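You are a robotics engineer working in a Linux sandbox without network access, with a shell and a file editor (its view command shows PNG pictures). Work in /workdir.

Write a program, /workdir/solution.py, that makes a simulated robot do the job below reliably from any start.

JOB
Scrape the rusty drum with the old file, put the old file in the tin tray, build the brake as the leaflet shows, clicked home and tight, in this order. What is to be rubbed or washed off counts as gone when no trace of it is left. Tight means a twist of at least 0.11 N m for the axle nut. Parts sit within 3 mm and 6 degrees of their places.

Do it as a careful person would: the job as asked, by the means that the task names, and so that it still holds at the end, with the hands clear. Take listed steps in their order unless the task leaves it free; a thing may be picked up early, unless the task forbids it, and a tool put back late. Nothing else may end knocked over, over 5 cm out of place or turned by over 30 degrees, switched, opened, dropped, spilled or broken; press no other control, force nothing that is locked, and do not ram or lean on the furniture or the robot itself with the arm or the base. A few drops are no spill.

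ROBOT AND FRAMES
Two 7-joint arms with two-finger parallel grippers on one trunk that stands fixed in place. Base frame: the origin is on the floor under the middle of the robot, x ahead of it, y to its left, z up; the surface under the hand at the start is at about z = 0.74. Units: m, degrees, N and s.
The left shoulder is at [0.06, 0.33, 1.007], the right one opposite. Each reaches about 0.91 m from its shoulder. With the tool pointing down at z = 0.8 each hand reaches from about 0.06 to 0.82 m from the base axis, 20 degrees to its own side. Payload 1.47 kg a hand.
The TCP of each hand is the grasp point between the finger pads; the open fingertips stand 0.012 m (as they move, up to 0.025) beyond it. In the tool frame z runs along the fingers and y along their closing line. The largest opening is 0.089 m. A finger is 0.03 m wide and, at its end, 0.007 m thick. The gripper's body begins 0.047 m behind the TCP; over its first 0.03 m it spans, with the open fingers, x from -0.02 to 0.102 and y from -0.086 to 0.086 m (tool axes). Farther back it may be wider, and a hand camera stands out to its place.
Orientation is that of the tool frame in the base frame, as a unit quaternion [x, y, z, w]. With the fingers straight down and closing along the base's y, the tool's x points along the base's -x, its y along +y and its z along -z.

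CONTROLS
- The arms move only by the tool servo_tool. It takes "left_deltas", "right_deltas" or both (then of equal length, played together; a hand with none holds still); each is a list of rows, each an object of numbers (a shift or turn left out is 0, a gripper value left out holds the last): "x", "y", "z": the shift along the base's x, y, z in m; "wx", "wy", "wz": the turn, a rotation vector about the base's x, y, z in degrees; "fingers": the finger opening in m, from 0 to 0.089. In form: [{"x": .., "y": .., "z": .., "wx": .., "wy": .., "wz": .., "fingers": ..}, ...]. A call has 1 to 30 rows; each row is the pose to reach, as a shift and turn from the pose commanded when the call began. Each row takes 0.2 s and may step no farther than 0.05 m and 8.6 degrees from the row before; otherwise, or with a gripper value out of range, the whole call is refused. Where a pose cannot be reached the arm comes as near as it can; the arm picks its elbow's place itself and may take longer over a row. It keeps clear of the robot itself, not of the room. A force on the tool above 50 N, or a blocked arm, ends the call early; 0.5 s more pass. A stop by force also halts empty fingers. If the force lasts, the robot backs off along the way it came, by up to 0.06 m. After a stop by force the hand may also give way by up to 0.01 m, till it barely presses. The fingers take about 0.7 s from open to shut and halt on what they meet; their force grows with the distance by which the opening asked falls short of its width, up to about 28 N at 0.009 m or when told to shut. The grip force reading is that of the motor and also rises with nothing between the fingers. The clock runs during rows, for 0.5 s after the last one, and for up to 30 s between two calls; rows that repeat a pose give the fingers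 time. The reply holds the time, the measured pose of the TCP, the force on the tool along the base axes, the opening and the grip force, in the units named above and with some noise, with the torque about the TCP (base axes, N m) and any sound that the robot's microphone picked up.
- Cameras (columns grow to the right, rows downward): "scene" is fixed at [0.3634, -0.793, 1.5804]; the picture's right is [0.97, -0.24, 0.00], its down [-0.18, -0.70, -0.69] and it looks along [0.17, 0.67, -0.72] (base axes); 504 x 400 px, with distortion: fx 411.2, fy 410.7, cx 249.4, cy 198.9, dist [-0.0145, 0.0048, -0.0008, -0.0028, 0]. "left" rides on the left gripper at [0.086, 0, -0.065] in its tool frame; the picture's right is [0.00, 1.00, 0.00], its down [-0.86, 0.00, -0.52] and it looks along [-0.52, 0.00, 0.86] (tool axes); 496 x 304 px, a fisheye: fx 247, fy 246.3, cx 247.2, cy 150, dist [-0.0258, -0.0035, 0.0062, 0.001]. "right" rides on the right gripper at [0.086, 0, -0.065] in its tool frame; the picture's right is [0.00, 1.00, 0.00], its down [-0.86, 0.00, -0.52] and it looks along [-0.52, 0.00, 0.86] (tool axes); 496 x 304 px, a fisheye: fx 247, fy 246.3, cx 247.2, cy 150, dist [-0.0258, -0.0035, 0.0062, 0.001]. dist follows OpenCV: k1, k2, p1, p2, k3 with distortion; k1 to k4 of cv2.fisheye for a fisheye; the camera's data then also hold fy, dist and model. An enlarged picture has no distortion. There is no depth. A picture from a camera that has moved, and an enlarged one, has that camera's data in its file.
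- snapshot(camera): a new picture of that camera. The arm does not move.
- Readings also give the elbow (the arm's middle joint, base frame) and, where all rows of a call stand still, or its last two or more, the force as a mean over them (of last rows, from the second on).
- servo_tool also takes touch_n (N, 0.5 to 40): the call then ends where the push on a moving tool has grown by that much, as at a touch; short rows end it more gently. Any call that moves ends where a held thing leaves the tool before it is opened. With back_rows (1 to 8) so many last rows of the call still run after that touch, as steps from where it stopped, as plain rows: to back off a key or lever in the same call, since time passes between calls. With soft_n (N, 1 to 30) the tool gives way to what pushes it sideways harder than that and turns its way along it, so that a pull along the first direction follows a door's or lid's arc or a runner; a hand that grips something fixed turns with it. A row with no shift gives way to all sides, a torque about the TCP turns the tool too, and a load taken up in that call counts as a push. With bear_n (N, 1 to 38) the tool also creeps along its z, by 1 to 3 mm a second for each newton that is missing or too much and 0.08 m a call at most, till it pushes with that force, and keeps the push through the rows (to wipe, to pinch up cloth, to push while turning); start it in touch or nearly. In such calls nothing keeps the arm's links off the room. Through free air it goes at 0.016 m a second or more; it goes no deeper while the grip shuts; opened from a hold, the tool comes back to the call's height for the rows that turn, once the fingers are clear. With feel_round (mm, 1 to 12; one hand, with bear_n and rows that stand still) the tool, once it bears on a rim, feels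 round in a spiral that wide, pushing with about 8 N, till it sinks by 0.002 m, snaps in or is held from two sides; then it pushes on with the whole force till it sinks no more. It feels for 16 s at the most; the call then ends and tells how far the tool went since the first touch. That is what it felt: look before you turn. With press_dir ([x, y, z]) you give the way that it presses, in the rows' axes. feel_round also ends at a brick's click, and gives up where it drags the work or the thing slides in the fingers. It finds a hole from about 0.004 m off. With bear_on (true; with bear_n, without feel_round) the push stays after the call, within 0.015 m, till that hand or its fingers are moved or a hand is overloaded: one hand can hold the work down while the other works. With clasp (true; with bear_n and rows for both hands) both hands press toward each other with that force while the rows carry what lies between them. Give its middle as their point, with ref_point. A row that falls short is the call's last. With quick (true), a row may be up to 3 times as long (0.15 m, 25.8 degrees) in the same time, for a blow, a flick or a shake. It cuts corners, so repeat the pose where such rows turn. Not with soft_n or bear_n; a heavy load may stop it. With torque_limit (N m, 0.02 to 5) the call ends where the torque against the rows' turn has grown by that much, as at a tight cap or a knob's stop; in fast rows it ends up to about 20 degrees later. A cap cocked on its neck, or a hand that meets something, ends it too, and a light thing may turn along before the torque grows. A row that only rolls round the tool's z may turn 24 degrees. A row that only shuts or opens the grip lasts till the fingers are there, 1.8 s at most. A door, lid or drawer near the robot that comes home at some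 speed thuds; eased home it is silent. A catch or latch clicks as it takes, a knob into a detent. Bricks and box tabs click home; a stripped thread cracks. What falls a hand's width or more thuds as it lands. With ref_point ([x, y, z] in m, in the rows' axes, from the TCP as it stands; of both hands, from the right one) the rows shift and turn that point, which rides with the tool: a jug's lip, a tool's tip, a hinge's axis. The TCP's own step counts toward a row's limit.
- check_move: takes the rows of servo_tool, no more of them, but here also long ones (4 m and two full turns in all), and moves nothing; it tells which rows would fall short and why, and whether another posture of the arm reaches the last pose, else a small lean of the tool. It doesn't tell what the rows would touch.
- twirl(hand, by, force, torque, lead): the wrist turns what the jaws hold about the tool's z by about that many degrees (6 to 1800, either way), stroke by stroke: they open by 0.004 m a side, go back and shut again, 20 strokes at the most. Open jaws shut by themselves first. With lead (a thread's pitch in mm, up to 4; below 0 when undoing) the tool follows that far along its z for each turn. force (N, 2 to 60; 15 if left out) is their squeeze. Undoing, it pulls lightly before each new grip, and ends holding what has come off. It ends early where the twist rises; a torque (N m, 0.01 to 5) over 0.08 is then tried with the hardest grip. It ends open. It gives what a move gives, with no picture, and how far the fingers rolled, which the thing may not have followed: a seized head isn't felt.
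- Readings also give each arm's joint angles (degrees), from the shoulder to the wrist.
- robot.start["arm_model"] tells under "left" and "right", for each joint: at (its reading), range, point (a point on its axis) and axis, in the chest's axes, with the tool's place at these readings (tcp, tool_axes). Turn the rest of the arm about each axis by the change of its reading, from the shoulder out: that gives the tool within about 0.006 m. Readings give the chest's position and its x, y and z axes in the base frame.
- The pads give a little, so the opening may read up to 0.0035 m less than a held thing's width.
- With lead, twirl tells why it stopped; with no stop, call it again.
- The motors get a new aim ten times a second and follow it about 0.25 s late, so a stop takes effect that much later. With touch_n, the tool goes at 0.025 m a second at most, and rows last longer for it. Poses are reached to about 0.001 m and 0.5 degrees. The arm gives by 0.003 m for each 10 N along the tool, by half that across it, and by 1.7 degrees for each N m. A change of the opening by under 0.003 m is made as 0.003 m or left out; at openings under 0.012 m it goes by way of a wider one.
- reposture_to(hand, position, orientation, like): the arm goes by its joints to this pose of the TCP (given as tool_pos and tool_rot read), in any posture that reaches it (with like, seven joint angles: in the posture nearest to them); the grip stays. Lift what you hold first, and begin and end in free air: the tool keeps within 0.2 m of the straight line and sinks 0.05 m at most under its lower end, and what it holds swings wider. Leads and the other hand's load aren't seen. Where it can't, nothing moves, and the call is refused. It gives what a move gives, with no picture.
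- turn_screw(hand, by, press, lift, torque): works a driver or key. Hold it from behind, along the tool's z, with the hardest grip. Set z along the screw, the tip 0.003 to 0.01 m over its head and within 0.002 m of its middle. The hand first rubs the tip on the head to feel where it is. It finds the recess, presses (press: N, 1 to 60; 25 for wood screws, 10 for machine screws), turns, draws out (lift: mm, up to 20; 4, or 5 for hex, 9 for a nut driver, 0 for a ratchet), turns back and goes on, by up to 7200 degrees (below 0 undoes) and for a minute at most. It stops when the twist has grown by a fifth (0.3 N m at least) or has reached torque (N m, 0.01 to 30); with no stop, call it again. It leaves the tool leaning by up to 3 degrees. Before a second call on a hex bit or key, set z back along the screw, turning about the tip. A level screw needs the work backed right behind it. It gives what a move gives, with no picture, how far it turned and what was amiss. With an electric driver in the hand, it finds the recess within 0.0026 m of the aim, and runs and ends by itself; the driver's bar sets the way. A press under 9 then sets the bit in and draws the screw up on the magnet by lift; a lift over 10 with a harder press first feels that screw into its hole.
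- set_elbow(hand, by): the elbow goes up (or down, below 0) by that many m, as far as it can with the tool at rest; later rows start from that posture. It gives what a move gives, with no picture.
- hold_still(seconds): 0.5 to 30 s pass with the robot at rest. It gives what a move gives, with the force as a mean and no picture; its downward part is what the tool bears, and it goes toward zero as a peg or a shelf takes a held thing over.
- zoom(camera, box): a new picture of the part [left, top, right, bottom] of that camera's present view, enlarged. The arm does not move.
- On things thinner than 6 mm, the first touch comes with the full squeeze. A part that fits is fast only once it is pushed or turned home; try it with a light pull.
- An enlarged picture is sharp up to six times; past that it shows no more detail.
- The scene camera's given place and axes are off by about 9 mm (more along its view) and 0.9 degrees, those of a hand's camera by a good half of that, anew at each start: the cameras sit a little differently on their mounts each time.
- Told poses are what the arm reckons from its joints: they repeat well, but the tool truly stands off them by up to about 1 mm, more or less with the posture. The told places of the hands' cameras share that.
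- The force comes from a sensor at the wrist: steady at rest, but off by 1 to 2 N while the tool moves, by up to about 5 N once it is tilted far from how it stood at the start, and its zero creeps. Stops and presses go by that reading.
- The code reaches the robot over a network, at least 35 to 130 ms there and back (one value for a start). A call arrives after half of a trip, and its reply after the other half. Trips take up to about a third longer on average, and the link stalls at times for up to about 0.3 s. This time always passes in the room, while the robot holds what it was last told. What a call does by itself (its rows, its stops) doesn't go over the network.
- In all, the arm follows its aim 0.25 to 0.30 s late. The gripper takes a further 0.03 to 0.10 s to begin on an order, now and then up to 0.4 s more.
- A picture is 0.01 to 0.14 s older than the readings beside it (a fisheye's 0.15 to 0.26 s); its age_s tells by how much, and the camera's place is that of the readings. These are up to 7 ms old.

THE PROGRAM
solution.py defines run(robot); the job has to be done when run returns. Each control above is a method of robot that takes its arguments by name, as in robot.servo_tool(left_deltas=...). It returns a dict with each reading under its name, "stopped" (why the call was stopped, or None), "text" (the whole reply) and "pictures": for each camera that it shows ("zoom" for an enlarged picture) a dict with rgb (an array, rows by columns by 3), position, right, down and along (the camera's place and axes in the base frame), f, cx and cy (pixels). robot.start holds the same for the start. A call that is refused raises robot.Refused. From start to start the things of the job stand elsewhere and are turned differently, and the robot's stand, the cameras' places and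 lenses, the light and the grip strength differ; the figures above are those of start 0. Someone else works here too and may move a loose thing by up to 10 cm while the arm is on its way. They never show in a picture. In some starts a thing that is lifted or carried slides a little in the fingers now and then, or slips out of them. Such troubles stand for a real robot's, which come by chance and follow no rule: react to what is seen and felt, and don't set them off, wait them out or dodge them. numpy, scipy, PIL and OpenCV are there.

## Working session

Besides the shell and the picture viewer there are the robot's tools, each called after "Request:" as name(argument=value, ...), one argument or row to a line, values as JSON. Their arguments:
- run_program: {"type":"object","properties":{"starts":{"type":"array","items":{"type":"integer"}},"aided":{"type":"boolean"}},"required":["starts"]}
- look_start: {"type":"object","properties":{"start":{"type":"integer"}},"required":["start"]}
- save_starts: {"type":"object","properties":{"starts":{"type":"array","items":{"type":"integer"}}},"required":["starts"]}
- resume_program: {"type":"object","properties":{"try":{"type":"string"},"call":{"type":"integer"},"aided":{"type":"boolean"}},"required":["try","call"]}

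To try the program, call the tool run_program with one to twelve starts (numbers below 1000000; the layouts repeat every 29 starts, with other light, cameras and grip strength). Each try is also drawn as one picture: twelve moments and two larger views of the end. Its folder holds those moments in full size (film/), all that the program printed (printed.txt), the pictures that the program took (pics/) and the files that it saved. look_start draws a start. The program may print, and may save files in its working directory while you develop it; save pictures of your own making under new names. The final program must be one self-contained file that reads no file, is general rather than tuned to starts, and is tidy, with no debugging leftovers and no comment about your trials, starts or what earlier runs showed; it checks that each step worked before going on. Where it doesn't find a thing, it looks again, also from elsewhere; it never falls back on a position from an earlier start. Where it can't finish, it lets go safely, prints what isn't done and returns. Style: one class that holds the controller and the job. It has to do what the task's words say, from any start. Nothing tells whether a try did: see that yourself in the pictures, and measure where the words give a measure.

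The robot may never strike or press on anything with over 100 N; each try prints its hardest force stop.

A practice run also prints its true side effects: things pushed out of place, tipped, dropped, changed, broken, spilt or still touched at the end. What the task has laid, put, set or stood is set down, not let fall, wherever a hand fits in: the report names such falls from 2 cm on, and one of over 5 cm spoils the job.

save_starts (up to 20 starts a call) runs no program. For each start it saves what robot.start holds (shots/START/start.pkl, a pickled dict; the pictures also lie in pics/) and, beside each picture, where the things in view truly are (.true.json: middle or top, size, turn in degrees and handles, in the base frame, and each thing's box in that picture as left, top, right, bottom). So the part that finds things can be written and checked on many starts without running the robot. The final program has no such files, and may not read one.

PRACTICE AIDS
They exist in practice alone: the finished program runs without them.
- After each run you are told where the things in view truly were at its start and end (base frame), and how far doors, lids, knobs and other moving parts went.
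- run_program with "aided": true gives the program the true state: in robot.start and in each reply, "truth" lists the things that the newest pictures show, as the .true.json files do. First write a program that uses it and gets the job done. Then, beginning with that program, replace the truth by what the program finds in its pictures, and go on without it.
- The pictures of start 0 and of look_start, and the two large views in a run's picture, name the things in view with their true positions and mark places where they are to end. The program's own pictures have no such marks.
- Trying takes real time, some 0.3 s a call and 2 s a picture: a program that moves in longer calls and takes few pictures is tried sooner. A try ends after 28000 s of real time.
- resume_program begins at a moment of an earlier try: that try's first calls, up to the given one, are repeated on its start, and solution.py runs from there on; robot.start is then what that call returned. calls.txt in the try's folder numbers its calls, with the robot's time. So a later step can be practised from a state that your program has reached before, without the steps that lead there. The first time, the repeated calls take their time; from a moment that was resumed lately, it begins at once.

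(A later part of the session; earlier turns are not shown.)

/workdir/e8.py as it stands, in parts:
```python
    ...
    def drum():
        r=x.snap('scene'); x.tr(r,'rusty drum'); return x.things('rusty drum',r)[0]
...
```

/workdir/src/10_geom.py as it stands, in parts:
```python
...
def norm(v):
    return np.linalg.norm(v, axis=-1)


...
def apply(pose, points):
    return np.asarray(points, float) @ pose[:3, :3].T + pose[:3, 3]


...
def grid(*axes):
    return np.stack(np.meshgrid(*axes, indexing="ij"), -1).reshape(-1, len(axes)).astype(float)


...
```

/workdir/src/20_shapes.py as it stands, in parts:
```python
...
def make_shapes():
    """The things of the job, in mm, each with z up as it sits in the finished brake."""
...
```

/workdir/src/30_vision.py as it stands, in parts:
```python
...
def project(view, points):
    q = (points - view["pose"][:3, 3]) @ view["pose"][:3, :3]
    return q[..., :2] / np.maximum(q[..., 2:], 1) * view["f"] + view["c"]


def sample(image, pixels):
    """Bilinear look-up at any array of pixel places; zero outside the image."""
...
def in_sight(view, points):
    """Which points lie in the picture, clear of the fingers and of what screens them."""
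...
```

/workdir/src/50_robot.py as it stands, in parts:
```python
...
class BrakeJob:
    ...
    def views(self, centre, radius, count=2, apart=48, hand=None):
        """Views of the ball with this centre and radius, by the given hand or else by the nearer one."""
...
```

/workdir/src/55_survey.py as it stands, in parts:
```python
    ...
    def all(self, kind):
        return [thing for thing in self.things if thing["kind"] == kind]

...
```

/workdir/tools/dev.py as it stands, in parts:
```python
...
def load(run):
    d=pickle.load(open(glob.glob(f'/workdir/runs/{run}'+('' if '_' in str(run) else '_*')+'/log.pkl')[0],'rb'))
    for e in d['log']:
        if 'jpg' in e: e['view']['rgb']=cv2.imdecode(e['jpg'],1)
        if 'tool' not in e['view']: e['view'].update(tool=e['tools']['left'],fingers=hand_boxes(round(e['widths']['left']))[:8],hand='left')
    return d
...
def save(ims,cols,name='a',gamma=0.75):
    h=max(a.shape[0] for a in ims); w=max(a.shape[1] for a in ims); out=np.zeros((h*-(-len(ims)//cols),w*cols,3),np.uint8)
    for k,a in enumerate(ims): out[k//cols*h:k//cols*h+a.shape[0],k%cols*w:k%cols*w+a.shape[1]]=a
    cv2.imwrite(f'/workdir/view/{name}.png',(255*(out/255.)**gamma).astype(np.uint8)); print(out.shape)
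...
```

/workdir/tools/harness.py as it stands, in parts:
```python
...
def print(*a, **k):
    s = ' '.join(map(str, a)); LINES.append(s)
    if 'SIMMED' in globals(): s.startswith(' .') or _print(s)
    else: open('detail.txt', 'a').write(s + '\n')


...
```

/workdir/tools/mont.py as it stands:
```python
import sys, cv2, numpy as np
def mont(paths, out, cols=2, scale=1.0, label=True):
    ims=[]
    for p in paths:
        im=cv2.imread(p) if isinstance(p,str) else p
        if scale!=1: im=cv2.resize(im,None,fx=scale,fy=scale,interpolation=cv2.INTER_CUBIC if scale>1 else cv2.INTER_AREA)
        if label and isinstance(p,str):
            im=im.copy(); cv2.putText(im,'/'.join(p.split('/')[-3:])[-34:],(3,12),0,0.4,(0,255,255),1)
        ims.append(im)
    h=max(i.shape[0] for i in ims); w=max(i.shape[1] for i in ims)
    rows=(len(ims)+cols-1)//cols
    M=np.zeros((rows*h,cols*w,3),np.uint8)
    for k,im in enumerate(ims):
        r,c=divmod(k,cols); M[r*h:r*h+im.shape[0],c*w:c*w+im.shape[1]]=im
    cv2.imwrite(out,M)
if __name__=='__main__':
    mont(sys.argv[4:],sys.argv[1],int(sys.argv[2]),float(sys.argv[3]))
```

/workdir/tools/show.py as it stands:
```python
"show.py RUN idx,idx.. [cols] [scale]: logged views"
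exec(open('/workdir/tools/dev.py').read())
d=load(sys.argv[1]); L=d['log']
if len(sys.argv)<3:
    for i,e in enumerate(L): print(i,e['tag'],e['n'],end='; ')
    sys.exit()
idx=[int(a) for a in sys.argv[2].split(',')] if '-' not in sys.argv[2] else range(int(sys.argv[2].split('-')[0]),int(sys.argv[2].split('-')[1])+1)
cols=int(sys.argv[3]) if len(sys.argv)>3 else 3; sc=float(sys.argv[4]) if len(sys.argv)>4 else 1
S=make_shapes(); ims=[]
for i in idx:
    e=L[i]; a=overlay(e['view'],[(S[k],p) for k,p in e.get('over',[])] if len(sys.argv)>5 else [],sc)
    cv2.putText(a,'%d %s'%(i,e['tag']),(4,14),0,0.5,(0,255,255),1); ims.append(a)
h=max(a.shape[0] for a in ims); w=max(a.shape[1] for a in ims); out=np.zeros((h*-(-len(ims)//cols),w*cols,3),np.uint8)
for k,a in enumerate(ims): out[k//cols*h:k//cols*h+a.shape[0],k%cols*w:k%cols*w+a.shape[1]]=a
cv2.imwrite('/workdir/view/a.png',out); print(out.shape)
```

```bash
cd /workdir; cat src/62_scrape.py src/66_drum.py
```

```text
    # ------------------------------------------------------------ scraping

    def take_file(self):
        """Gets the file into the right hand, in line with the fingers; the left hand offers it by the blade."""
        (file,), grasps = self.all("file"), self.grasps("file")
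        by_handle = [(0, spin @ file_grip()) for spin in grasps["spins"]]
        by_blade = [(cost, grip) for cost, grip in zip(grasps["cost"], grasps["tool"])
                    if grip[0, 3] > 20 and abs(grip[0, 2]) < 0.1]
        if self.load["right"] is not file:
            for hand, takes in ("left", by_handle), ("right", by_blade):
                gives = self.ranked("file", self.options(hand, "file", file["pose"], self.obstacles(file), 9), 200)
                _, give, take, pose = self.passing("file", hand, gives, takes)
                if pose is not None:
                    break
            else:
                raise Trouble("there is no way to take the file")
            self.pick(hand, file, *give[1:])
            if hand == "left":
                self.hand_over(hand, take[1], pose)
        if norm(apply(file["held"], FILE_END) - apply(inv(file_grip()), FILE_END)) > 30 or abs(file["held"][0, 1]) < 0.9:
            for hand, takes in ("right", by_blade), ("left", by_handle):
                _, _, take, pose = self.passing("file", hand, [(0, inv(file["held"]))], takes)
                if pose is None:
                    raise Trouble("there is no way to grip the file anew")
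                self.hand_over(hand, take[1], pose)
        return file

    def scrape_sector(self, drum, azimuth, count):
        """Rubs the file's end to and fro over one sector of the drum's floor.

        The file stands upright and moves along the fingers' closing line, so that it cannot swing in them.
        """
        hand, file, floor = "right", self.take_file(), apply(drum["pose"], 41.5 * Z)
        across = compass(heading(floor - self.arm[hand]["shoulder"]) - 90)

        def holding(yaw, lean, side=0, radius=57, height=0):
            upright = turn(lean * across) @ downward(azimuth + side + yaw)
            upright = upright @ turn(np.degrees(np.arcsin(file["held"][0, 0])) * -Y)
            return placed(upright, floor + radius * compass(azimuth + side) + height * Z) @ shift(-apply(file["held"], FILE_END))

        ways = grid((0, 180), np.arange(0, 13, 1.5))
        paths = [[holding(*way, height=60), *(holding(*way, side, 77) for side in (-42, 0, 42))] for way in ways]
        way = ways[self.choose("reach into the drum", hand, paths, ways[:, 1], hand_boxes(24), self.obstacles(file), 20)]
        self.travel(hand, holding(*way, height=72))
        self.check_load(hand)
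        pose, borne = self.glance(hand, drum, (1, 1, 0.1, 0.01, 0.01, 0.1))
        if borne is not None and borne < 0.45:
            raise Surprise("the drum is not where it was")
        drum["pose"], floor = pose, apply(pose, 41.5 * Z)
        self.align(hand, holding(*way, height=50))
        free = self.force(hand)
        self.move(hand, holding(*way, height=-14), touch_n=2)
        self.press(hand, 12)
        eye, end = self.mount[hand][:3, 3], apply(file["held"], FILE_END)
        sunk = (floor - apply(self.tool(hand), end))[2]
        if abs(sunk) > 14:
            self.rise(hand, 70)
            raise Surprise("the file does not reach the drum's floor")
        file["held"] = shift(-sunk * (end - eye) / (end - eye)[2]) @ file["held"]
        track = [holding(*way, *point) for point in strokes(38.5 + 0.55 * way[1], 76.5, count)]
        for first in range(0, len(track), 28):
            sunk = (apply(self.aim[hand] @ file["held"], FILE_END) - floor)[2]
            if sunk < -12:
                break
            ahead = [lifted(pose, sunk) for pose in track[first:first + 28]]
            self.follow({hand: between(self.aim[hand], ahead[0]) + ahead[1:]}, bear_n=12, press_dir=[0, 0, -1])
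            self.check_hold(hand)
        self.unload(hand, free)
        self.rise(hand, 15)
        self.move(hand, holding(*way, height=72))

    def rusty_sectors(self, drum):
        """The sectors of the drum's floor that still show rust."""
        views = self.screened(self.views(apply(drum["pose"], 41.5 * Z), 95, 3, 22, "right"), drum)
        azimuths = rust_left(self.shapes["drum"], drum["pose"], views)
        return [sector for sector in SECTORS if (np.abs(wrap(azimuths - sector)) < 1 + 180 / len(SECTORS)).any()]

    def scrape_drum(self):
        drum = self.examine_big("drum", 115, 0) if self.load["right"] else self.stand_drum()
        for _ in range(4):
            while self.rusty:
                self.scrape_sector(drum, self.rusty[0], 20)
                self.rusty.pop(0)
            self.rusty = self.rusty_sectors(drum)
            if not self.rusty:
                return
        print("There may be a trace of rust left.")

    def stow_file(self):
        """Stands the file's end in the tray and lowers the handle; the file swings in the fingers till it lies."""
        hand, file = "right", self.take_file()
        tray = self.examine_big("tray", 170, 6)

        def laying(yaw, slant, slope):
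            lying = tray["pose"] @ turn(yaw * Z) @ shift(14 * Z) @ turn(-90 * X)
            handle = apply(lying @ turn(slope * Z, FILE_END), file_grip()[:3, 3])
            return placed(lying @ file_grip(slant), handle)

        ways = grid((0, 180), (38, 46, 54))
        paths = [[laying(*way, 5.5), lifted(laying(*way, way[1]), 30)] for way in ways]
        yaw, slant = ways[self.choose("reach the tray", hand, paths, ways[:, 1] / 8, hand_boxes(34), self.obstacles(file))]
        self.travel(hand, lifted(laying(yaw, slant, slant), 45))
        self.check_load(hand)
        slid = apply(inv(file["held"]), np.zeros(3))[0] - file_grip()[0, 3]
        path = [tray["pose"] @ turn(yaw * Z) @ shift(slid, 0, 0) @ inv(tray["pose"] @ turn(yaw * Z)) @ laying(yaw, slant, slope)
                for slope in spaced(2, slant, 4)[::-1]]
        self.move(hand, lifted(path[0], 25))
        for _ in range(4):
            if ahead := [pose for pose in path if pose[2, 3] < self.tool(hand)[2, 3] - 7]:
                self.follow({hand: between(self.aim[hand], ahead[0]) + ahead[1:]}, touch_n=9)
        if (self.tool(hand) - path[-1])[2, 3] > 14:
            self.rise(hand, 150)
            raise Surprise("the file does not go into the tray")
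        self.let_go(hand, 10)
        self.rise(hand, 60)
        file["pose"] = tray["pose"] @ turn(yaw * Z) @ shift(16 * Z)
        if not self.examine(file, 12) or (np.abs(apply(inv(tray["pose"]) @ file["pose"], [FILE_END, -FILE_END])) > (148, 43, 26)).any():
            self.forget(file)
            raise Surprise("the file does not lie in the tray")
        file["fixed"] = tray["fixed"] = True

    # ------------------------------------------------------------ moving the drum
    # It is too heavy for one hand, so it is dragged and tipped over on the table, and only carried with both.

    def clearance(self, drum, centres):
        """How far the drum's rim stays from everything else when it stands at each of these centres."""
        points = self.obstacles(drum)
        return KDTree(points[points[:, 2] < self.table + 80, :2]).query(np.array(centres)[..., :2])[0] - 97.5

    def grab(self, hand, drum, grip, width, back=45):
        """Takes hold of the drum with this grip, on a part of it that is this thick."""
        self.fingers(hand, opened(width, 14))
        self.travel(hand, drawn_back(drum["pose"] @ grip, back))
        pose, borne = self.glance(hand, drum, (1.5, 1.5, 0.5, 0.5, 0.5, 1))
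        tool = (pose if borne is not None and borne > 0.5 else drum["pose"]) @ grip
        self.align(hand, drawn_back(tool, back - 10))
        self.reach(hand, tool)
        self.fingers(hand, 0)
        if abs(self.width(hand) - width) > 3.5:
            self.release(hand, width)
            raise Surprise("the drum is not held")

    def release(self, hand, width, back=55):
        self.fingers(hand, opened(width, 14))
        self.follow({hand: between(self.aim[hand], drawn_back(self.aim[hand], back), 15)})

    def drag_drum(self, goal, slack):
        """Draws the drum by its hub to the goal, a pose on the table, and turns a stud toward the goal's x, within the slack."""
        hand = "right"
        for tries_left in range(5, -1, -1):
            drum = self.examine_big("drum", 115, 0)
            pose, level = drum["pose"], 35.5 if drum["pose"][2, 2] < 0 else 47.5
            way, spin = (goal - pose)[:3, 3] * [1, 1, 0], wrap(heading(goal[:3, 0]) - heading(pose[:3, 0]), 90)
            if norm(way) < 5 and abs(spin) < slack or not tries_left:
                return drum
            bends = [np.zeros(3)] if norm(way) > 2 * abs(spin) else list(max(25, abs(spin)) * compass(np.arange(0, 360, 30)))
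            bend = max(bends, key=lambda bend: self.clearance(drum, pose[:3, 3] + way / 2 + bend))
            count = int(max(norm(way) + 2 * norm(bend), 3 * abs(spin)) / 6) + 4
            moves = np.array([shift((way + 3 * unit(way)) * k + bend * np.sin(np.pi * k)) @ turn(spin * k * Z, pose[:3, 3])
                              for k in np.linspace(0, 1, count)])
            angles = grid(heading(pose[:3, 0]) + np.arange(0, 360, 15), (0, 10, 20))
            tools = [placed(downward(yaw, pitch), np.r_[pose[:2, 3], 0]) @ shift(0, 0, 12 - fingertip(52)) for yaw, pitch in angles]
            tools = [lifted(tool, self.table + level - apply(tool, corners_of(hand_boxes(52)[:1]))[:, 2].min()) for tool in tools]
            fair = [self.room(tool, hand_boxes(66), self.obstacles(), 2) > 1 for tool in tools]
            paths = [[drawn_back(tool, 45), *(moves[[0, count // 2, -1]] @ tool)] for tool in tools]
            tool = tools[self.choose("drag the drum", hand, paths, np.where(fair, angles[:, 1] / 5, np.inf), hand_boxes(66),
                                     self.obstacles(drum))]
            self.grab(hand, drum, inv(pose) @ tool, 52)
            tool, free = self.aim[hand], self.force(hand)
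            self.follow({hand: [lifted(tool, 2.5), *(lifted(move @ tool, 5) for move in moves), *[moves[-1] @ tool] * 2]})
            self.unload(hand, free)
            self.release(hand, 52)
            drum["pose"] = moves[-1] @ pose

    def tipping(self, drum, foot, gaps=(5, 3, 1.5)):
        """The grips on rim, side stud and top stud by which the drum is tipped over from this pose on the table."""
        poses, points = foot @ roll_over(), self.obstacles(drum)
        rims = [inv(OPEN_UP) @ placed(downward(90, pitch), (-93.5, 0, 60 + pitch / 4)) for pitch in (0, 10, 20)]
        rim = rims[self.choose("tip the drum", "right", [poses[:85:21] @ grip for grip in rims], np.arange(3.0),
                               hand_boxes(22), points)]
        out = Y * np.sign(apply(inv(poses[84]), self.arm["left"]["shoulder"])[1])
        outward = heading(apply(poses[84], STUD * out) - self.arm["left"]["shoulder"])
        sides = [stud_grip(out, unit(compass(outward + yaw) - slope * Z) @ poses[84, :3, :3], side)
                 for yaw, slope, side in grid((-10, 0, 10, 20, 30), (0.25, 0.35, 0.5, 0.7), (-1, 1))]
        paths = [[drawn_back(poses[84] @ grip, back) for back in (0, 55)] for grip in sides]
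        near = np.vstack([points, apply(poses[84], self.shapes["drum"]["skin"])])
        sides = [(cost, sides[i]) for cost, i in self.easiest("left", paths, 0, hand_boxes(24), near)]
        tops = [stud_grip(-X, (turn(-yaw * Z) @ turn(-slope * Y))[:3, :3] @ -Z, -1)
                for yaw, slope in grid(np.arange(-24, 25, 6), (48, 42, 36))]
        paths = [[drawn_back(poses[84] @ grip, 45), *(poses[84::24] @ grip), drawn_back(poses[180] @ grip, 20)] for grip in tops]
        tops = [(cost, tops[i]) for cost, i in self.easiest("right", paths, 0, hand_boxes(24), points, 10)]
        for gap in gaps:
            _, side, top = easiest_pair(sides, tops, 55, gap)
            if side is not None:
                return poses, rim, side, top
        raise Trouble("there is no way to lower the drum")

    def stand_drum(self):
        """Draws the drum to where it is near enough to be scraped and has room to be tipped over."""
        (drum,) = self.all("drum")
        feet = [self.on_bench(x, -240) @ turn(yaw * Z) for x, yaw in grid(np.arange(-20, 101, 10), (-90, -82, -98))]
        gaps = [self.clearance(drum, apply(foot, grid(spaced(0, 170, 20), [0], [0]))).min() for foot in feet]
        for i in np.argsort(np.arange(len(feet)) / 10 - np.minimum(gaps, 22)):
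            with suppress(Trouble):
                self.tipping(drum, shift(6, -4, 0) @ feet[i], [5])
                break
        else:
            raise Trouble("there is no room to turn the drum over")
        return self.drag_drum(feet[i], 3)

    def turn_drum(self):
        """Turns the drum studs up: the right hand tips it on edge, the left one steadies it, the right one lowers it."""
        if self.all("drum")[0]["pose"][2, 2] > 0:
            return
        drum = self.stand_drum()
        spin = wrap(heading(drum["pose"][:3, 0]) + 90, 90) - 90
        poses, rim, side, top = self.tipping(drum, shift(drum["pose"][:2, 3], self.table) @ turn(spin * Z))
        drum["pose"] = poses[0]
        self.grab("right", drum, rim, 7.3)
        poses = self.aim["right"] @ inv(poses[0] @ rim) @ poses
        path = [lifted(poses[tilt] @ rim, -np.interp(tilt, (20, 50), (0.5, 2.5))) for tilt in (*range(2, 40, 2), *range(42, 85, 3))]
        self.follow({"right": path})
        drum["pose"] = poses[84]
        try:
            self.grab("left", drum, side, 9.4, 55)
        except Trouble:
            self.follow({"right": path[::-1]})
            self.release("right", 7.3)
            drum["pose"] = poses[0]
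            raise
        self.release("right", 7.3)
        self.grab("right", drum, top, 9.4)
        self.release("left", 9.4, 90)
        off = shift((self.aim["right"] - poses[84] @ top)[:2, 3], 0)
        self.follow({"right": [off @ pose @ top for pose in poses[87::3]] + [lifted(off @ poses[180] @ top, -2)] * 2})
        self.release("right", 9.4)
        drum["pose"] = off @ poses[180]
        self.park("left")
        self.examine_big("drum", 115, 0)

    def carrying(self, drum, start, goal):
        """Grips on opposite studs by which both hands can carry the drum from start to goal, and their cost."""
        poses, options = np.array([start, lifted(start, 175), lifted(goal, 112), goal]), {}
        points = np.vstack([self.obstacles(drum), apply(start, self.shapes["drum"]["skin"])])
        for hand, out in ("left", Y), ("right", -Y):
            grips = np.array([stud_grip(out, turn(yaw * Z)[:3, :3] @ unit(-out * slope - Z), 1)
                              for yaw, slope in grid(np.arange(-60, 61, 15), (0.5, 0.75, 1, 1.3))])
            paths = np.array([[drawn_back(start @ grip, 45), *(poses @ grip), drawn_back(goal @ grip, 45)] for grip in grips])
            lever = norm((drawn_back(paths, 110)[..., :3, 3] - self.arm[hand]["shoulder"])[..., :2]).max(1)
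            options[hand] = [(cost, grips[i]) for cost, i in self.easiest(
                hand, paths, (np.maximum(lever - 650, 0) / 40) ** 2, hand_boxes(24), points)]
        cost, *grips = easiest_pair(options["left"], options["right"], 45, 5)
        return cost, dict(zip(options, grips))

    def carry(self, drum, goal, step=6, **options):
        """Takes the drum, which both hands hold, straight to the goal, slowly enough for a stretched arm to keep up."""
        way, grips = between(drum["pose"], goal, step), {hand: inv(drum["pose"]) @ aim for hand, aim in self.aim.items()}
        self.follow({hand: [pose @ grip for pose in way] for hand, grip in grips.items()}, **options)
        drum["pose"] = placed(goal, np.mean([apply(self.aim[hand], inv(grip)[:3, 3]) for hand, grip in grips.items()], 0))

    def check_carried(self, drum):
        """Looks with both cameras how the drum truly hangs."""
        seen = [self.glance(hand, drum, (3, 3, 4, 2, 2, 2), span=8) for hand in self.arm]
        steps = [np.r_[(pose - drum["pose"])[:3, 3], twist(drum["pose"], pose)] for pose, borne in seen if (borne or 0) > 0.45]
        if steps:
            step = np.mean(steps, 0)
            drum["pose"] = shift(step[:3]) @ turn(step[3:], drum["pose"][:3, 3]) @ drum["pose"]

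    def lower_drum(self, drum, goal):
        """Lowers the carried drum over the spindle, and feels about wherever it comes to rest early."""
        for height in (98, 98, 50):
            self.carry(drum, lifted(goal, height))
            self.check_carried(drum)
        self.carry(drum, lifted(goal, 40))
        offsets, lowest = [], np.inf
        while True:
            self.carry(drum, placed(goal, np.r_[drum["pose"][:2, 3], goal[2, 3] - 4]), 4, touch_n=8)
            short = (drum["pose"] - goal)[2, 3]
            if short < lowest - 2:
                centre, lowest = drum["pose"][:3, 3].copy(), short
                offsets = [radius * compass(way) for radius, way in grid((1.2, 2.4), (0, 180, 90, 270, 45, 225, 135, 315))]
            if short < 3.5 or not offsets:
                return short < 3.5
            self.carry(drum, placed(goal, centre + offsets.pop(0) + 3 * Z))

    def lift_drum(self, drum, start, goal):
        """Carries the drum onto the spindle, or back if it does not go on; tells which."""
        self.carry(drum, lifted(start, 15), 3)
        self.carry(drum, lifted(start, 175))
        self.carry(drum, lifted(goal, 112))
        if self.lower_drum(drum, goal):
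            return True
        for pose in lifted(goal, 112), lifted(start, 175), lifted(start, 20):
            self.carry(drum, pose)
        self.carry(drum, lifted(start, -10), 4, touch_n=8)
        return False

    def mount_drum(self, place):
        """Brings the drum next to the plate, lifts it by two studs and sets it on."""
        self.turn_drum()
        (drum,), goal = self.all("drum"), self.plate @ place
        spots = [self.on_bench(*radius * compass(way)[:2]) for radius, way in grid((212, 225), np.arange(-130, -69, 10))]
        spots = [spot for spot in spots if self.clearance(drum, np.linspace(spot[:3, 3], drum["pose"][:3, 3], 12)).min()
                 > min(8, self.clearance(drum, drum["pose"][:3, 3]) - 1) and self.clearance(drum, spot[:3, 3]) > 8]
        cost, spot = min(((self.carrying(drum, spot, goal)[0], spot) for spot in spots), key=lambda option: option[0],
                         default=(np.inf, None))
        if np.isfinite(cost):
            drum = self.drag_drum(spot, 10)
        start = drum["pose"] = drum["pose"] @ turn((wrap(heading(drum["pose"][:3, 0]), 90) - heading(drum["pose"][:3, 0])) * Z)
        goal = placed(start, goal[:3, 3])
        cost, grips = self.carrying(drum, start, goal)
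        if not np.isfinite(cost):
            raise Trouble("there is no way to lift the drum")
        self.park("left")
        for hand in ("right", "left"):
            self.grab(hand, drum, grips[hand], 9.4)
        free = {hand: self.force(hand) for hand in grips}
        try:
            seated = self.lift_drum(drum, start, goal)
        except Surprise:
            for hand in grips:
                if self.width(hand) > 5:
                    self.move(hand, placed(self.tool(hand), np.r_[self.tool(hand)[:2, 3], self.table + 70]), touch_n=12)
            raise
        self.carry(drum, lifted(drum["pose"], -3), 1)
        for hand in grips:
            self.unload(hand, free[hand])
        for hand in grips:
            self.release(hand, 9.4)
        drum["pose"] = goal if seated else start
        if not seated:
            raise Surprise("the drum does not go on")
        drum["fixed"] = True
```

```bash
cd /workdir; grep -v '^ \.\|posture off' runs/040_start16/detail.txt | sed -n 5,40p | cut -c1-150; python3 tools/show.py 040_start16 | tr ';' '\n' | sed -n 60,90p | tr '\n' ';'; python3 tools/show.py 040_start16 74,75,76,84,85,86 3 0.9
```

```text
   [52] glance drum [ 0.3 -0.1  0.1] [-0.   0.1  0.1] q 0.85
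#178 t312 grabbed right off [-0.1  0.1  0.1] [0.  0.  0.2] F [-0.2 -0.2 -0.4] w 51.7
   [53] drum [   0.4 -240.1   13. ] yaw -2.9
   [55] glance file [-0.5 -1.  -0. ] [ 0.  -0.  -0.3] q 0.63
#203 t354 picked file lean 10 left [371.   56.4 798.5] F [ 0.3  0.  -1. ] w 20.1
   [56] held file [0.9 0.  0.9] [-0.  -1.7  0. ] q 0.76
#220 t380 taken over right [ 452.   -97.9 1027.7] F [-0.2  0.1 -0.8] w 23.9
   [57] held file [ 0.6 -0.1  0.1] [ 0.4 -2.4 -0. ] q 0.8
   [58] glance drum [ 0.8 -0.2  0. ] [-0.  0.  0.] q 0.65
#245 t454 scraped 30 [ -6.7  -1.2 204.2] 23.900000000000002
   [59] held file [-0.2  0.3 -0. ] [-0.4 -0.1  0. ] q 0.75
   [60] glance drum [0.1 0.5 0. ] [-0.  0. -0.] q 0.78
#268 t523 scraped 90 [ -7.3  -0.1 204.2] 23.900000000000002
   [61] held file [-0.7 -0.2 -0.1] [ 0.2 -1.1 -0. ] q 0.78
   [62] glance drum [-0.7 -0.2  0. ] [0. 0. 0.] q 0.71
#291 t592 scraped 150 [-10.8  -0.2 204. ] 23.900000000000002
   [63] held file [-0.5 -0.1 -0.2] [ 0.1 -0.6  0. ] q 0.79
   [64] glance drum [ 0.2 -0.6  0. ] [-0.  0.  0.] q 0.74
#314 t660 scraped 210 [-13.1  -0.5 204. ] 23.900000000000002
   [65] held file [-0.5  0.1  0.1] [-0.2 -0.6  0. ] q 0.74
   [66] glance drum [-0.2 -0.3  0. ] [ 0. -0. -0.] q 0.76
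#337 t730 scraped 270 [-15.2  -0.1 203.8] 23.900000000000002
   [67] held file [-0.6  0.2 -0. ] [-0.1 -0.5  0. ] q 0.73
   [68] glance drum [0.  0.3 0. ] [0. 0. 0.] q 0.68
#360 t799 scraped 330 [-16.9   0.2 203.7] 23.900000000000002
   [72] held file [-0.5  0.   0.1] [ 0.  -0.3  0. ] q 0.75
   [73] glance drum [0.2 0.2 0. ] [0. 0. 0.] q 0.75
#392 t880 scraped 330 [-18.3   0.6 203.5] 23.900000000000002
   [77] held file [-0.4 -0.2 -0.2] [ 0.  -0.8 -0. ] q 0.7
   [78] glance drum [-0.1 -0.3  0. ] [0. 0. 0.] q 0.71
#424 t960 scraped 330 [-20.6   0.7 203.2] 23.900000000000002
   [82] held file [-0.   0.1  0.1] [-0.2 -0.4  0. ] q 0.61
   [83] glance drum [ 0.3 -0.1  0. ] [0. 0. 0.] q 0.81
#456 t1040 scraped 330 [-21.6   1.  203.4] 23.900000000000002
There may be a trace of rust left.
== CHECKPOINT 2stow_file call 465 t1048
 59 held file 248; 60 glance drum 250; 61 held file 271; 62 glance drum 273; 63 held file 294; 64 glance drum 296; 65 held file 317; 66 glance drum 319; 67 held file 340; 68 glance drum 342; 69 view 363; 70 view 366; 71 view 369; 72 held file 372; 73 glance drum 374; 74 view 395; 75 view 398; 76 view 401; 77 held file 404; 78 glance drum 406; 79 view 427; 80 view 430; 81 view 433; 82 held file 436; 83 glance drum 438; 84 view 459; 85 view 462; 86 view 465; 87 big tray 468; 88 big tray 471; 89 held file 475;(892, 1338, 3)
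```

View /workdir/view/a.png

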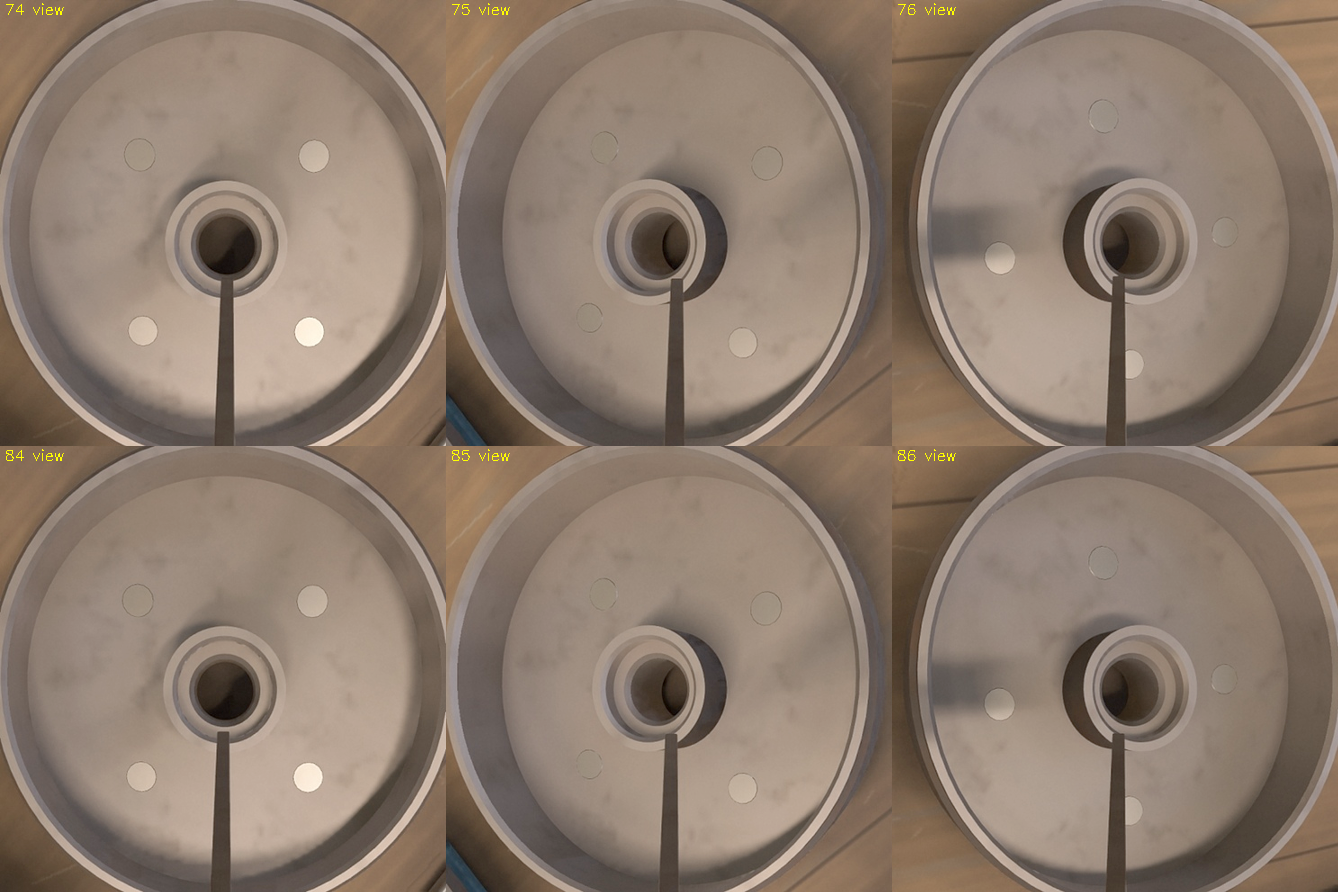

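```bash
cd /workdir; grep -l scraped runs/*/detail.txt runs/*/printed.txt 2>/dev/null | tr '\n' ' '; cat tools/dev.py | head -60; ls tools; ls *.py
```

```text
runs/039_start1/detail.txt runs/039_start13/detail.txt runs/039_start2/detail.txt runs/040_start10/detail.txt runs/040_start12/detail.txt runs/040_start14/detail.txt runs/040_start15/detail.txt runs/040_start16/detail.txt runs/040_start18/detail.txt runs/040_start5/detail.txt runs/034_start2/printed.txt import sys, glob, pickle, time, json
import numpy as np, cv2
from scipy.spatial.transform import Rotation
np.set_printoptions(precision=2,suppress=True,linewidth=170)
exec(compile(''.join(open(f).read() for f in sorted(glob.glob('/workdir/src/[0-8]*.py'))),'SRC','exec'))
sys.path.insert(0,'/workdir/tools')
from mont import mont
import geo
def asview(p):
    T=np.eye(4); T[:3,:3]=geo.axes(p); T[:3,3]=np.array(p['position'])*1e3
    return dict(rgb=p['rgb'],pose=T,f=p['f'],c=np.array([p['cx'],p['cy']]),tool=shift(0,0,9000),fingers=hand_boxes(89)[:8])
def overlay(view,items,scale=1.5,gamma=0.75):
    a=cv2.resize(np.ascontiguousarray(view['rgb'][...,::-1]),None,fx=scale,fy=scale,interpolation=cv2.INTER_CUBIC); a=(255*(a/255.)**gamma).astype(np.uint8)
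    for k,(shape,pose) in enumerate(items):
        e=showing(shape,pose,view)
        for u,v in (project(view,apply(pose,e[:,:3]))+0.5)*scale-0.5:
            cv2.circle(a,(int(u*16),int(v*16)),18,[(0,255,0),(255,0,255),(255,255,0)][k%3],-1,cv2.LINE_AA,4)
    return a
def load(run):
    d=pickle.load(open(glob.glob(f'/workdir/runs/{run}'+('' if '_' in str(run) else '_*')+'/log.pkl')[0],'rb'))
    for e in d['log']:
        if 'jpg' in e: e['view']['rgb']=cv2.imdecode(e['jpg'],1)
        if 'tool' not in e['view']: e['view'].update(tool=e['tools']['left'],fingers=hand_boxes(round(e['widths']['left']))[:8],hand='left')
    return d
def ray(v,px): return v['pose'][:3,3], unit(v['pose'][:3,:3]@np.r_[(np.array(px,float)-v['c'])/v['f'],1])
def tri(*obs):
    A=np.zeros((3,3)); b=np.zeros(3); rs=[ray(v,p) for v,p in obs]
    for o,d in rs: M=np.eye(3)-np.outer(d,d); A+=M; b+=M@o
    p=np.linalg.solve(A,b); return p,[round(float(norm(np.cross(p-o,d))),2) for o,d in rs]
def onz(v,px,z):
    o,d=ray(v,px); return o+d*(z-o[2])/d[2]
def ortho(v,pose,half,res=0.1,z=0):
    "view resampled on the pose's z plane; picture right = pose y reversed, up = pose x"
    a=np.arange(-half,half,res); g=grid(-a,-a,[z]).reshape(len(a),len(a),3)
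    return sample(v['rgb'],project(v,apply(pose,g))).astype(np.uint8)
def save(ims,cols,name='a',gamma=0.75):
    h=max(a.shape[0] for a in ims); w=max(a.shape[1] for a in ims); out=np.zeros((h*-(-len(ims)//cols),w*cols,3),np.uint8)
    for k,a in enumerate(ims): out[k//cols*h:k//cols*h+a.shape[0],k%cols*w:k%cols*w+a.shape[1]]=a
    cv2.imwrite(f'/workdir/view/{name}.png',(255*(out/255.)**gamma).astype(np.uint8)); print(out.shape)
DATA={6:'027_start6',9:'027_start9',**{s:'028_start%d'%s for s in (0,1,2,3,4,5,7,8,10)}}
KIND={'axle nut':'nut','bearing spacer':'spacer','grease cap':'cap','hold-down spring':'coil','new brake shoe':'shoe','return spring':'spring','spring retainer':'retainer','wheel bearing':'bearing','wheel cylinder':'cylinder','old file':'file','rusty drum':'drum','tin tray':'tray'}
def data(s):
    "logged views of a data run with calibrated cameras"
    d=load(DATA[s]); cal=pickle.load(open('/workdir/cal.pkl','rb'))[s]
    for e in d['log']:
        v=e['view']; h=v['hand']; v['tool']=shift(cal['left'][1][:3,3]-cal[h][1][:3,3])@v['tool']; v['pose']=v['tool']@cal[h][0]
    d['plate']=cal['left'][1]; d['table']=d['plate'][2,3]-60; d['of']=lambda tag,h=None:[e['view'] for e in d['log'] if e['tag']==tag and h in(None,e['view']['hand'])]
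    return d
build.sh
dev.py
ed.py
explib.py
geo.py
harness.py
mk.sh
mont.py
resume.py
show.py
showlog.py
sim.py
sims.sh
state.py
truth.py
a1.py
a2.py
a3.py
a4.py
a5.py
a6.py
a7.py
b1.py
c1.py
c2.py
d1.py
e1.py
e10.py
e11.py
e12.py
e13.py
e2.py
e3.py
e4.py
e5.py
e6.py
e7.py
e8.py
e9.py
f1.py
f2.py
g1.py
m1.py
m10.py
m11.py
m12.py
m13.py
m14.py
m15.py
m16.py
m17.py
m18.py
m19.py
m2.py
m20.py
m21.py
m22.py
m23.py
m24.py
m25.py
m26.py
m27.py
m28.py
m29.py
m3.py
m30.py
m31.py
m32.py
m33.py
m34.py
m35.py
m4.py
m5.py
m6.py
m7.py
m8.py
m9.py
solution.py
w0.py
```

```bash
cd /workdir; cat > m36.py <<'E'
exec(open('/workdir/tools/dev.py').read())
S=make_shapes(); ims=[]
for run in ['039_start1','039_start13','039_start2','040_start10','040_start12','040_start14','040_start15','040_start16','040_start18','040_start5']:
    d=load(run); L=d['log']
    for i in range(3,len(L)-2):
        if L[i-1]['tag']=='glance drum' and all(L[i+k]['tag']=='view' for k in range(3)) and L[i-2]['tag']=='held file':
            pose=L[i-1]['over'][0][1]; views=[L[i+k]['view'] for k in range(3)]
            axis=np.arange(-88,89.0); off=grid(axis,axis,[0]); spots=apply(pose,41.5*Z)+off
            ex=np.full((2,len(off)),np.inf)
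            for v in views:
                c=np.log(sample(cv2.GaussianBlur(v['rgb'].astype(np.float32),(0,0),2),project(v,spots))+2)
                seen=(np.abs(norm(off)-58)<28)&in_sight(dict(v,screens=[(S['drum'],pose)]),spots+Z)
                for k,r in enumerate((c[:,0]-c[:,2],c[:,0]-c[:,1])):
                    ex[k,seen]=np.minimum(ex[k,seen],r[seen]-np.percentile(r[seen],30))
            ex[~np.isfinite(ex)]=0; e=ex.reshape(2,177,177).astype(np.float32)
            er=[cv2.erode(x,np.ones((5,5))) for x in e]
            print(run,i,['%.3f'%x.max() for x in er])
            a=np.hstack([cv2.applyColorMap(np.clip(x*255/s,0,255).astype(np.uint8),cv2.COLORMAP_JET) for x,s in zip(e,(0.15,0.08))]+[sample(views[0]['rgb'],project(views[0],spots)).reshape(177,177,3)[...,::-1].astype(np.uint8)])
            a=np.ascontiguousarray(a); cv2.putText(a,'%s %d'%(run,i),(2,12),0,0.4,(255,255,255)); ims.append(a)
save(ims,3,gamma=1)
E
python3 m36.py
```

```text
039_start1 72 ['0.039', '0.024']
039_start13 72 ['0.047', '0.021']
039_start2 72 ['0.051', '0.018']
040_start10 69 ['0.047', '0.024']
040_start12 72 ['0.030', '0.010']
040_start14 69 ['0.055', '0.026']
040_start15 69 ['0.054', '0.022']
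040_start16 69 ['0.066', '0.027']
040_start16 74 ['0.065', '0.030']
040_start16 79 ['0.072', '0.027']
040_start16 84 ['0.064', '0.031']
040_start18 90 ['0.044', '0.019']
040_start5 72 ['0.057', '0.021']
(885, 1593, 3)
```

View /workdir/view/a.png

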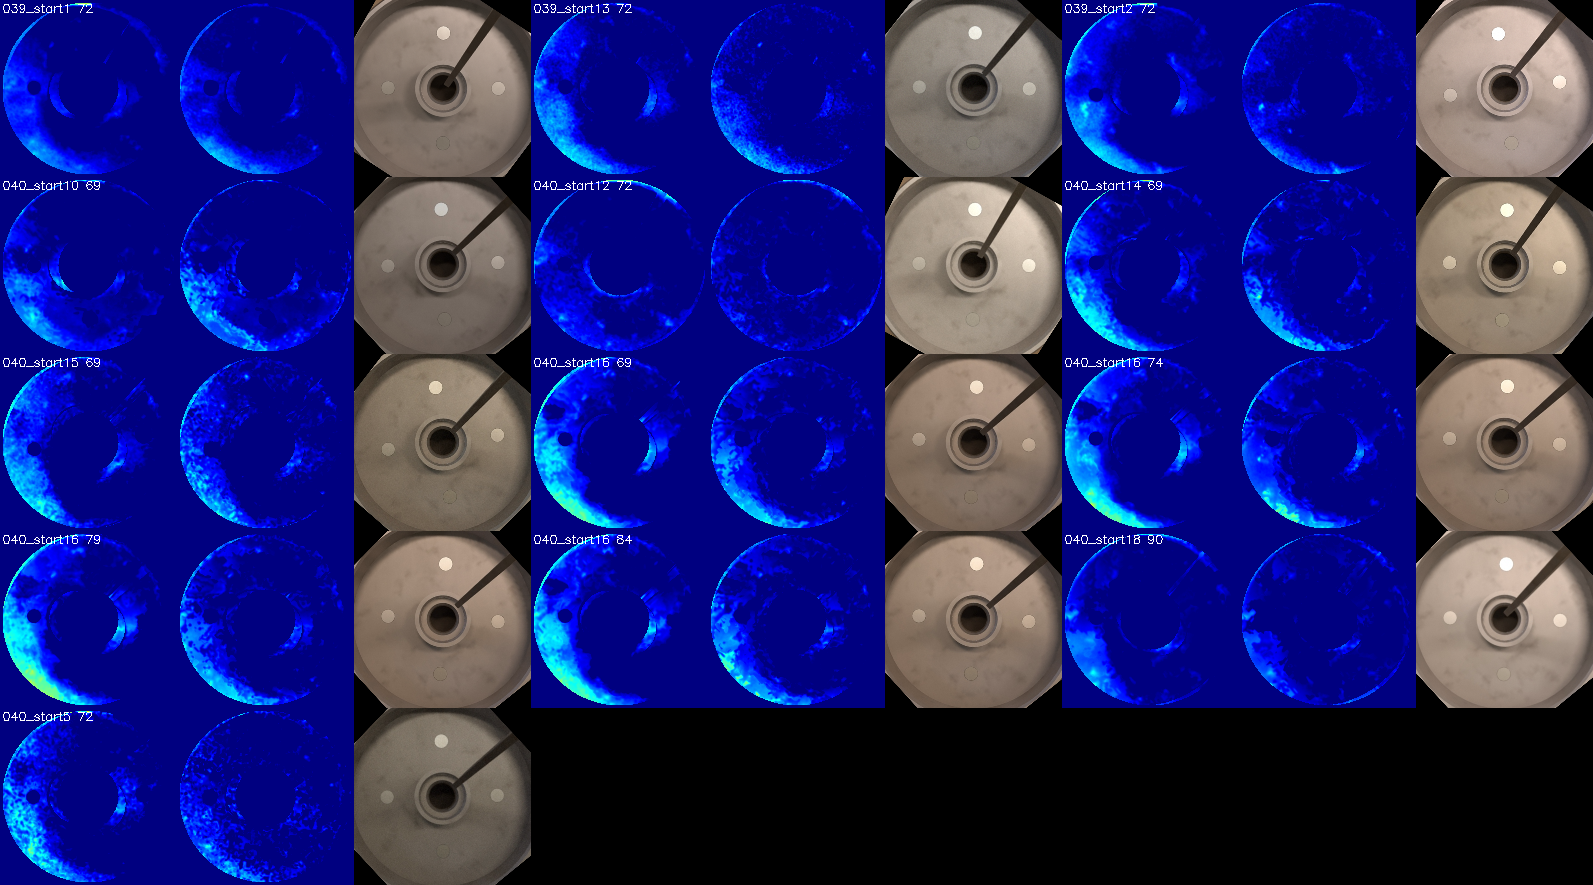

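```bash
cd /workdir; grep -ln 'rust_left\|redness' m*.py | tr '\n' ' '; cat m34.py | head -30; python3 tools/show.py 034_start2 | tr ';' '\n' | tail -42 | tr '\n' ';'
```

```text
m35.py exec(open('tools/dev.py').read())
ims=[]; S=make_shapes()
def red(v,P):
    a=ortho(v,P,98,0.7).astype(np.float32); a=np.log(cv2.GaussianBlur(a,(0,0),1.5)+2); r=a[...,0]-a[...,2]
    g=np.hypot(*np.mgrid[-98:98:0.7,-98:98:0.7])[:len(r),:len(r)]; r-=np.median(r[(g>30)&(g<86)]); return np.repeat(np.clip(100+r*900,0,255).astype(np.uint8)[...,None],3,2)
for s in (1,2,13):
    d=load('039_start%d'%s); th=pickle.loads(d['check']['t'][1])['things']; drum=[t for t in th if t['kind']=='drum'][0]
    P=shift(apply(drum['pose'],41.5*Z))
    for i in (72,73,74): ims.append(red(d['log'][i]['view'],P))
    ims.append(red(d['log'][71]['view'],P)); ims.append(red(d['log'][67]['view'],P))
d=load('034_start2'); drum=[t for t in d['things'] if t['kind']=='drum'][0]
for i in (95,147,153,155,158):
    e=d['log'][i]; pose=e['over'][0][1] if 'over' in e and e['over'][0][0]=='drum' else drum['pose']; ims.append(red(e['view'],shift(apply(pose,41.5*Z))))
save(ims,5,gamma=1)
 227 view 925; 228 view 928; 229 view 932; 230 view 935; 231 view 938; 232 view 941; 233 exam file 944; 234 exam file 947; 235 exam file 950; 236 exam file 953; 237 exam file 956; 238 exam file 959; 239 exam file 962; 240 exam file 965; 241 exam coil 969; 242 exam coil 972; 243 exam nut 975; 244 exam nut 978; 245 glance file 984; 246 view 993; 247 view 996; 248 view 999; 249 view 1002; 250 view 1005; 251 view 1008; 252 view 1011; 253 view 1014; 254 view 1019; 255 view 1022; 256 view 1025; 257 view 1028; 258 exam file 1031; 259 exam file 1034; 260 exam spacer 1038; 261 exam spacer 1041; 262 exam coil 1044; 263 exam coil 1047; 264 exam coil 1050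; 265 exam coil 1053; 266 exam nut 1056; 267 exam nut 1059; 
```

```bash
cd /workdir; cat m35.py | head -12 | cut -c1-250; cat > m37.py <<'E'
exec(open('/workdir/tools/dev.py').read())
S=make_shapes(); ims=[]
d=load('034_start2'); drum=[t for t in d['things'] if t['kind']=='drum'][0]
for i in (95,147,153,155,158):
    e=d['log'][i]; pose=e['over'][0][1] if 'over' in e and e['over'][0][0]=='drum' else drum['pose']; v=e['view']
    axis=np.arange(-88,89.0); off=grid(axis,axis,[0]); spots=apply(pose,41.5*Z)+off
    c=np.log(sample(cv2.GaussianBlur(v['rgb'].astype(np.float32),(0,0),2),project(v,spots))+2)
    seen=(np.abs(norm(off)-58)<28)&in_sight(dict(v,screens=[(S['drum'],pose)]),spots+Z)
    ex=np.zeros((2,len(off)))
    for k,r in enumerate((c[:,0]-c[:,2],c[:,0]-c[:,1])): ex[k,seen]=r[seen]-np.percentile(r[seen],30)
    e=ex.reshape(2,177,177).astype(np.float32); print(i,['%.3f'%cv2.erode(x,np.ones((5,5))).max() for x in e])
    a=np.hstack([cv2.applyColorMap(np.clip(x*255/s,0,255).astype(np.uint8),cv2.COLORMAP_JET) for x,s in zip(e,(0.15,0.08))]+[sample(v['rgb'],project(v,spots)).reshape(177,177,3)[...,::-1].astype(np.uint8)])
    ims.append(a)
save(ims,3,gamma=1)
E
python3 m37.py
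```

```text
exec(open('tools/dev.py').read())
S=make_shapes()
def burden(held):
    skin = apply(held, S['file']["skin"]); slices = np.array_split(skin[np.argsort(skin[:, np.ptp(skin, axis=0).argmax()])], 6)
    return np.array([[piece.min(0), piece.max(0)] for piece in slices])
for s in (1,2,13):
    d=load('039_start%d'%s); th=pickle.loads(d['check']['t'][1])['things']; drum=[t for t in th if t['kind']=='drum'][0]; f=[t for t in th if t['kind']=='file'][0]
    for idx in ((72,73,74),(72,),(73,),(74,),(71,),(56,)):
        vs=[dict(d['log'][i]['view'],fingers=np.concatenate([d['log'][i]['view']['fingers'],burden(f['held'])])) for i in idx]
        print(s,idx,[len(rust_left(S['drum'],drum['pose'],vs,t)) for t in (0.02,0.03,0.04,0.05,0.06,0.08)])
d=load('034_start2'); drum=[t for t in d['things'] if t['kind']=='drum'][0]
for idx in ((153,),(155,),(158,),(155,158)):
95 ['0.381', '0.216']
147 ['0.384', '0.219']
153 ['0.383', '0.219']
155 ['0.262', '0.168']
158 ['0.227', '0.139']
(354, 1593, 3)
```

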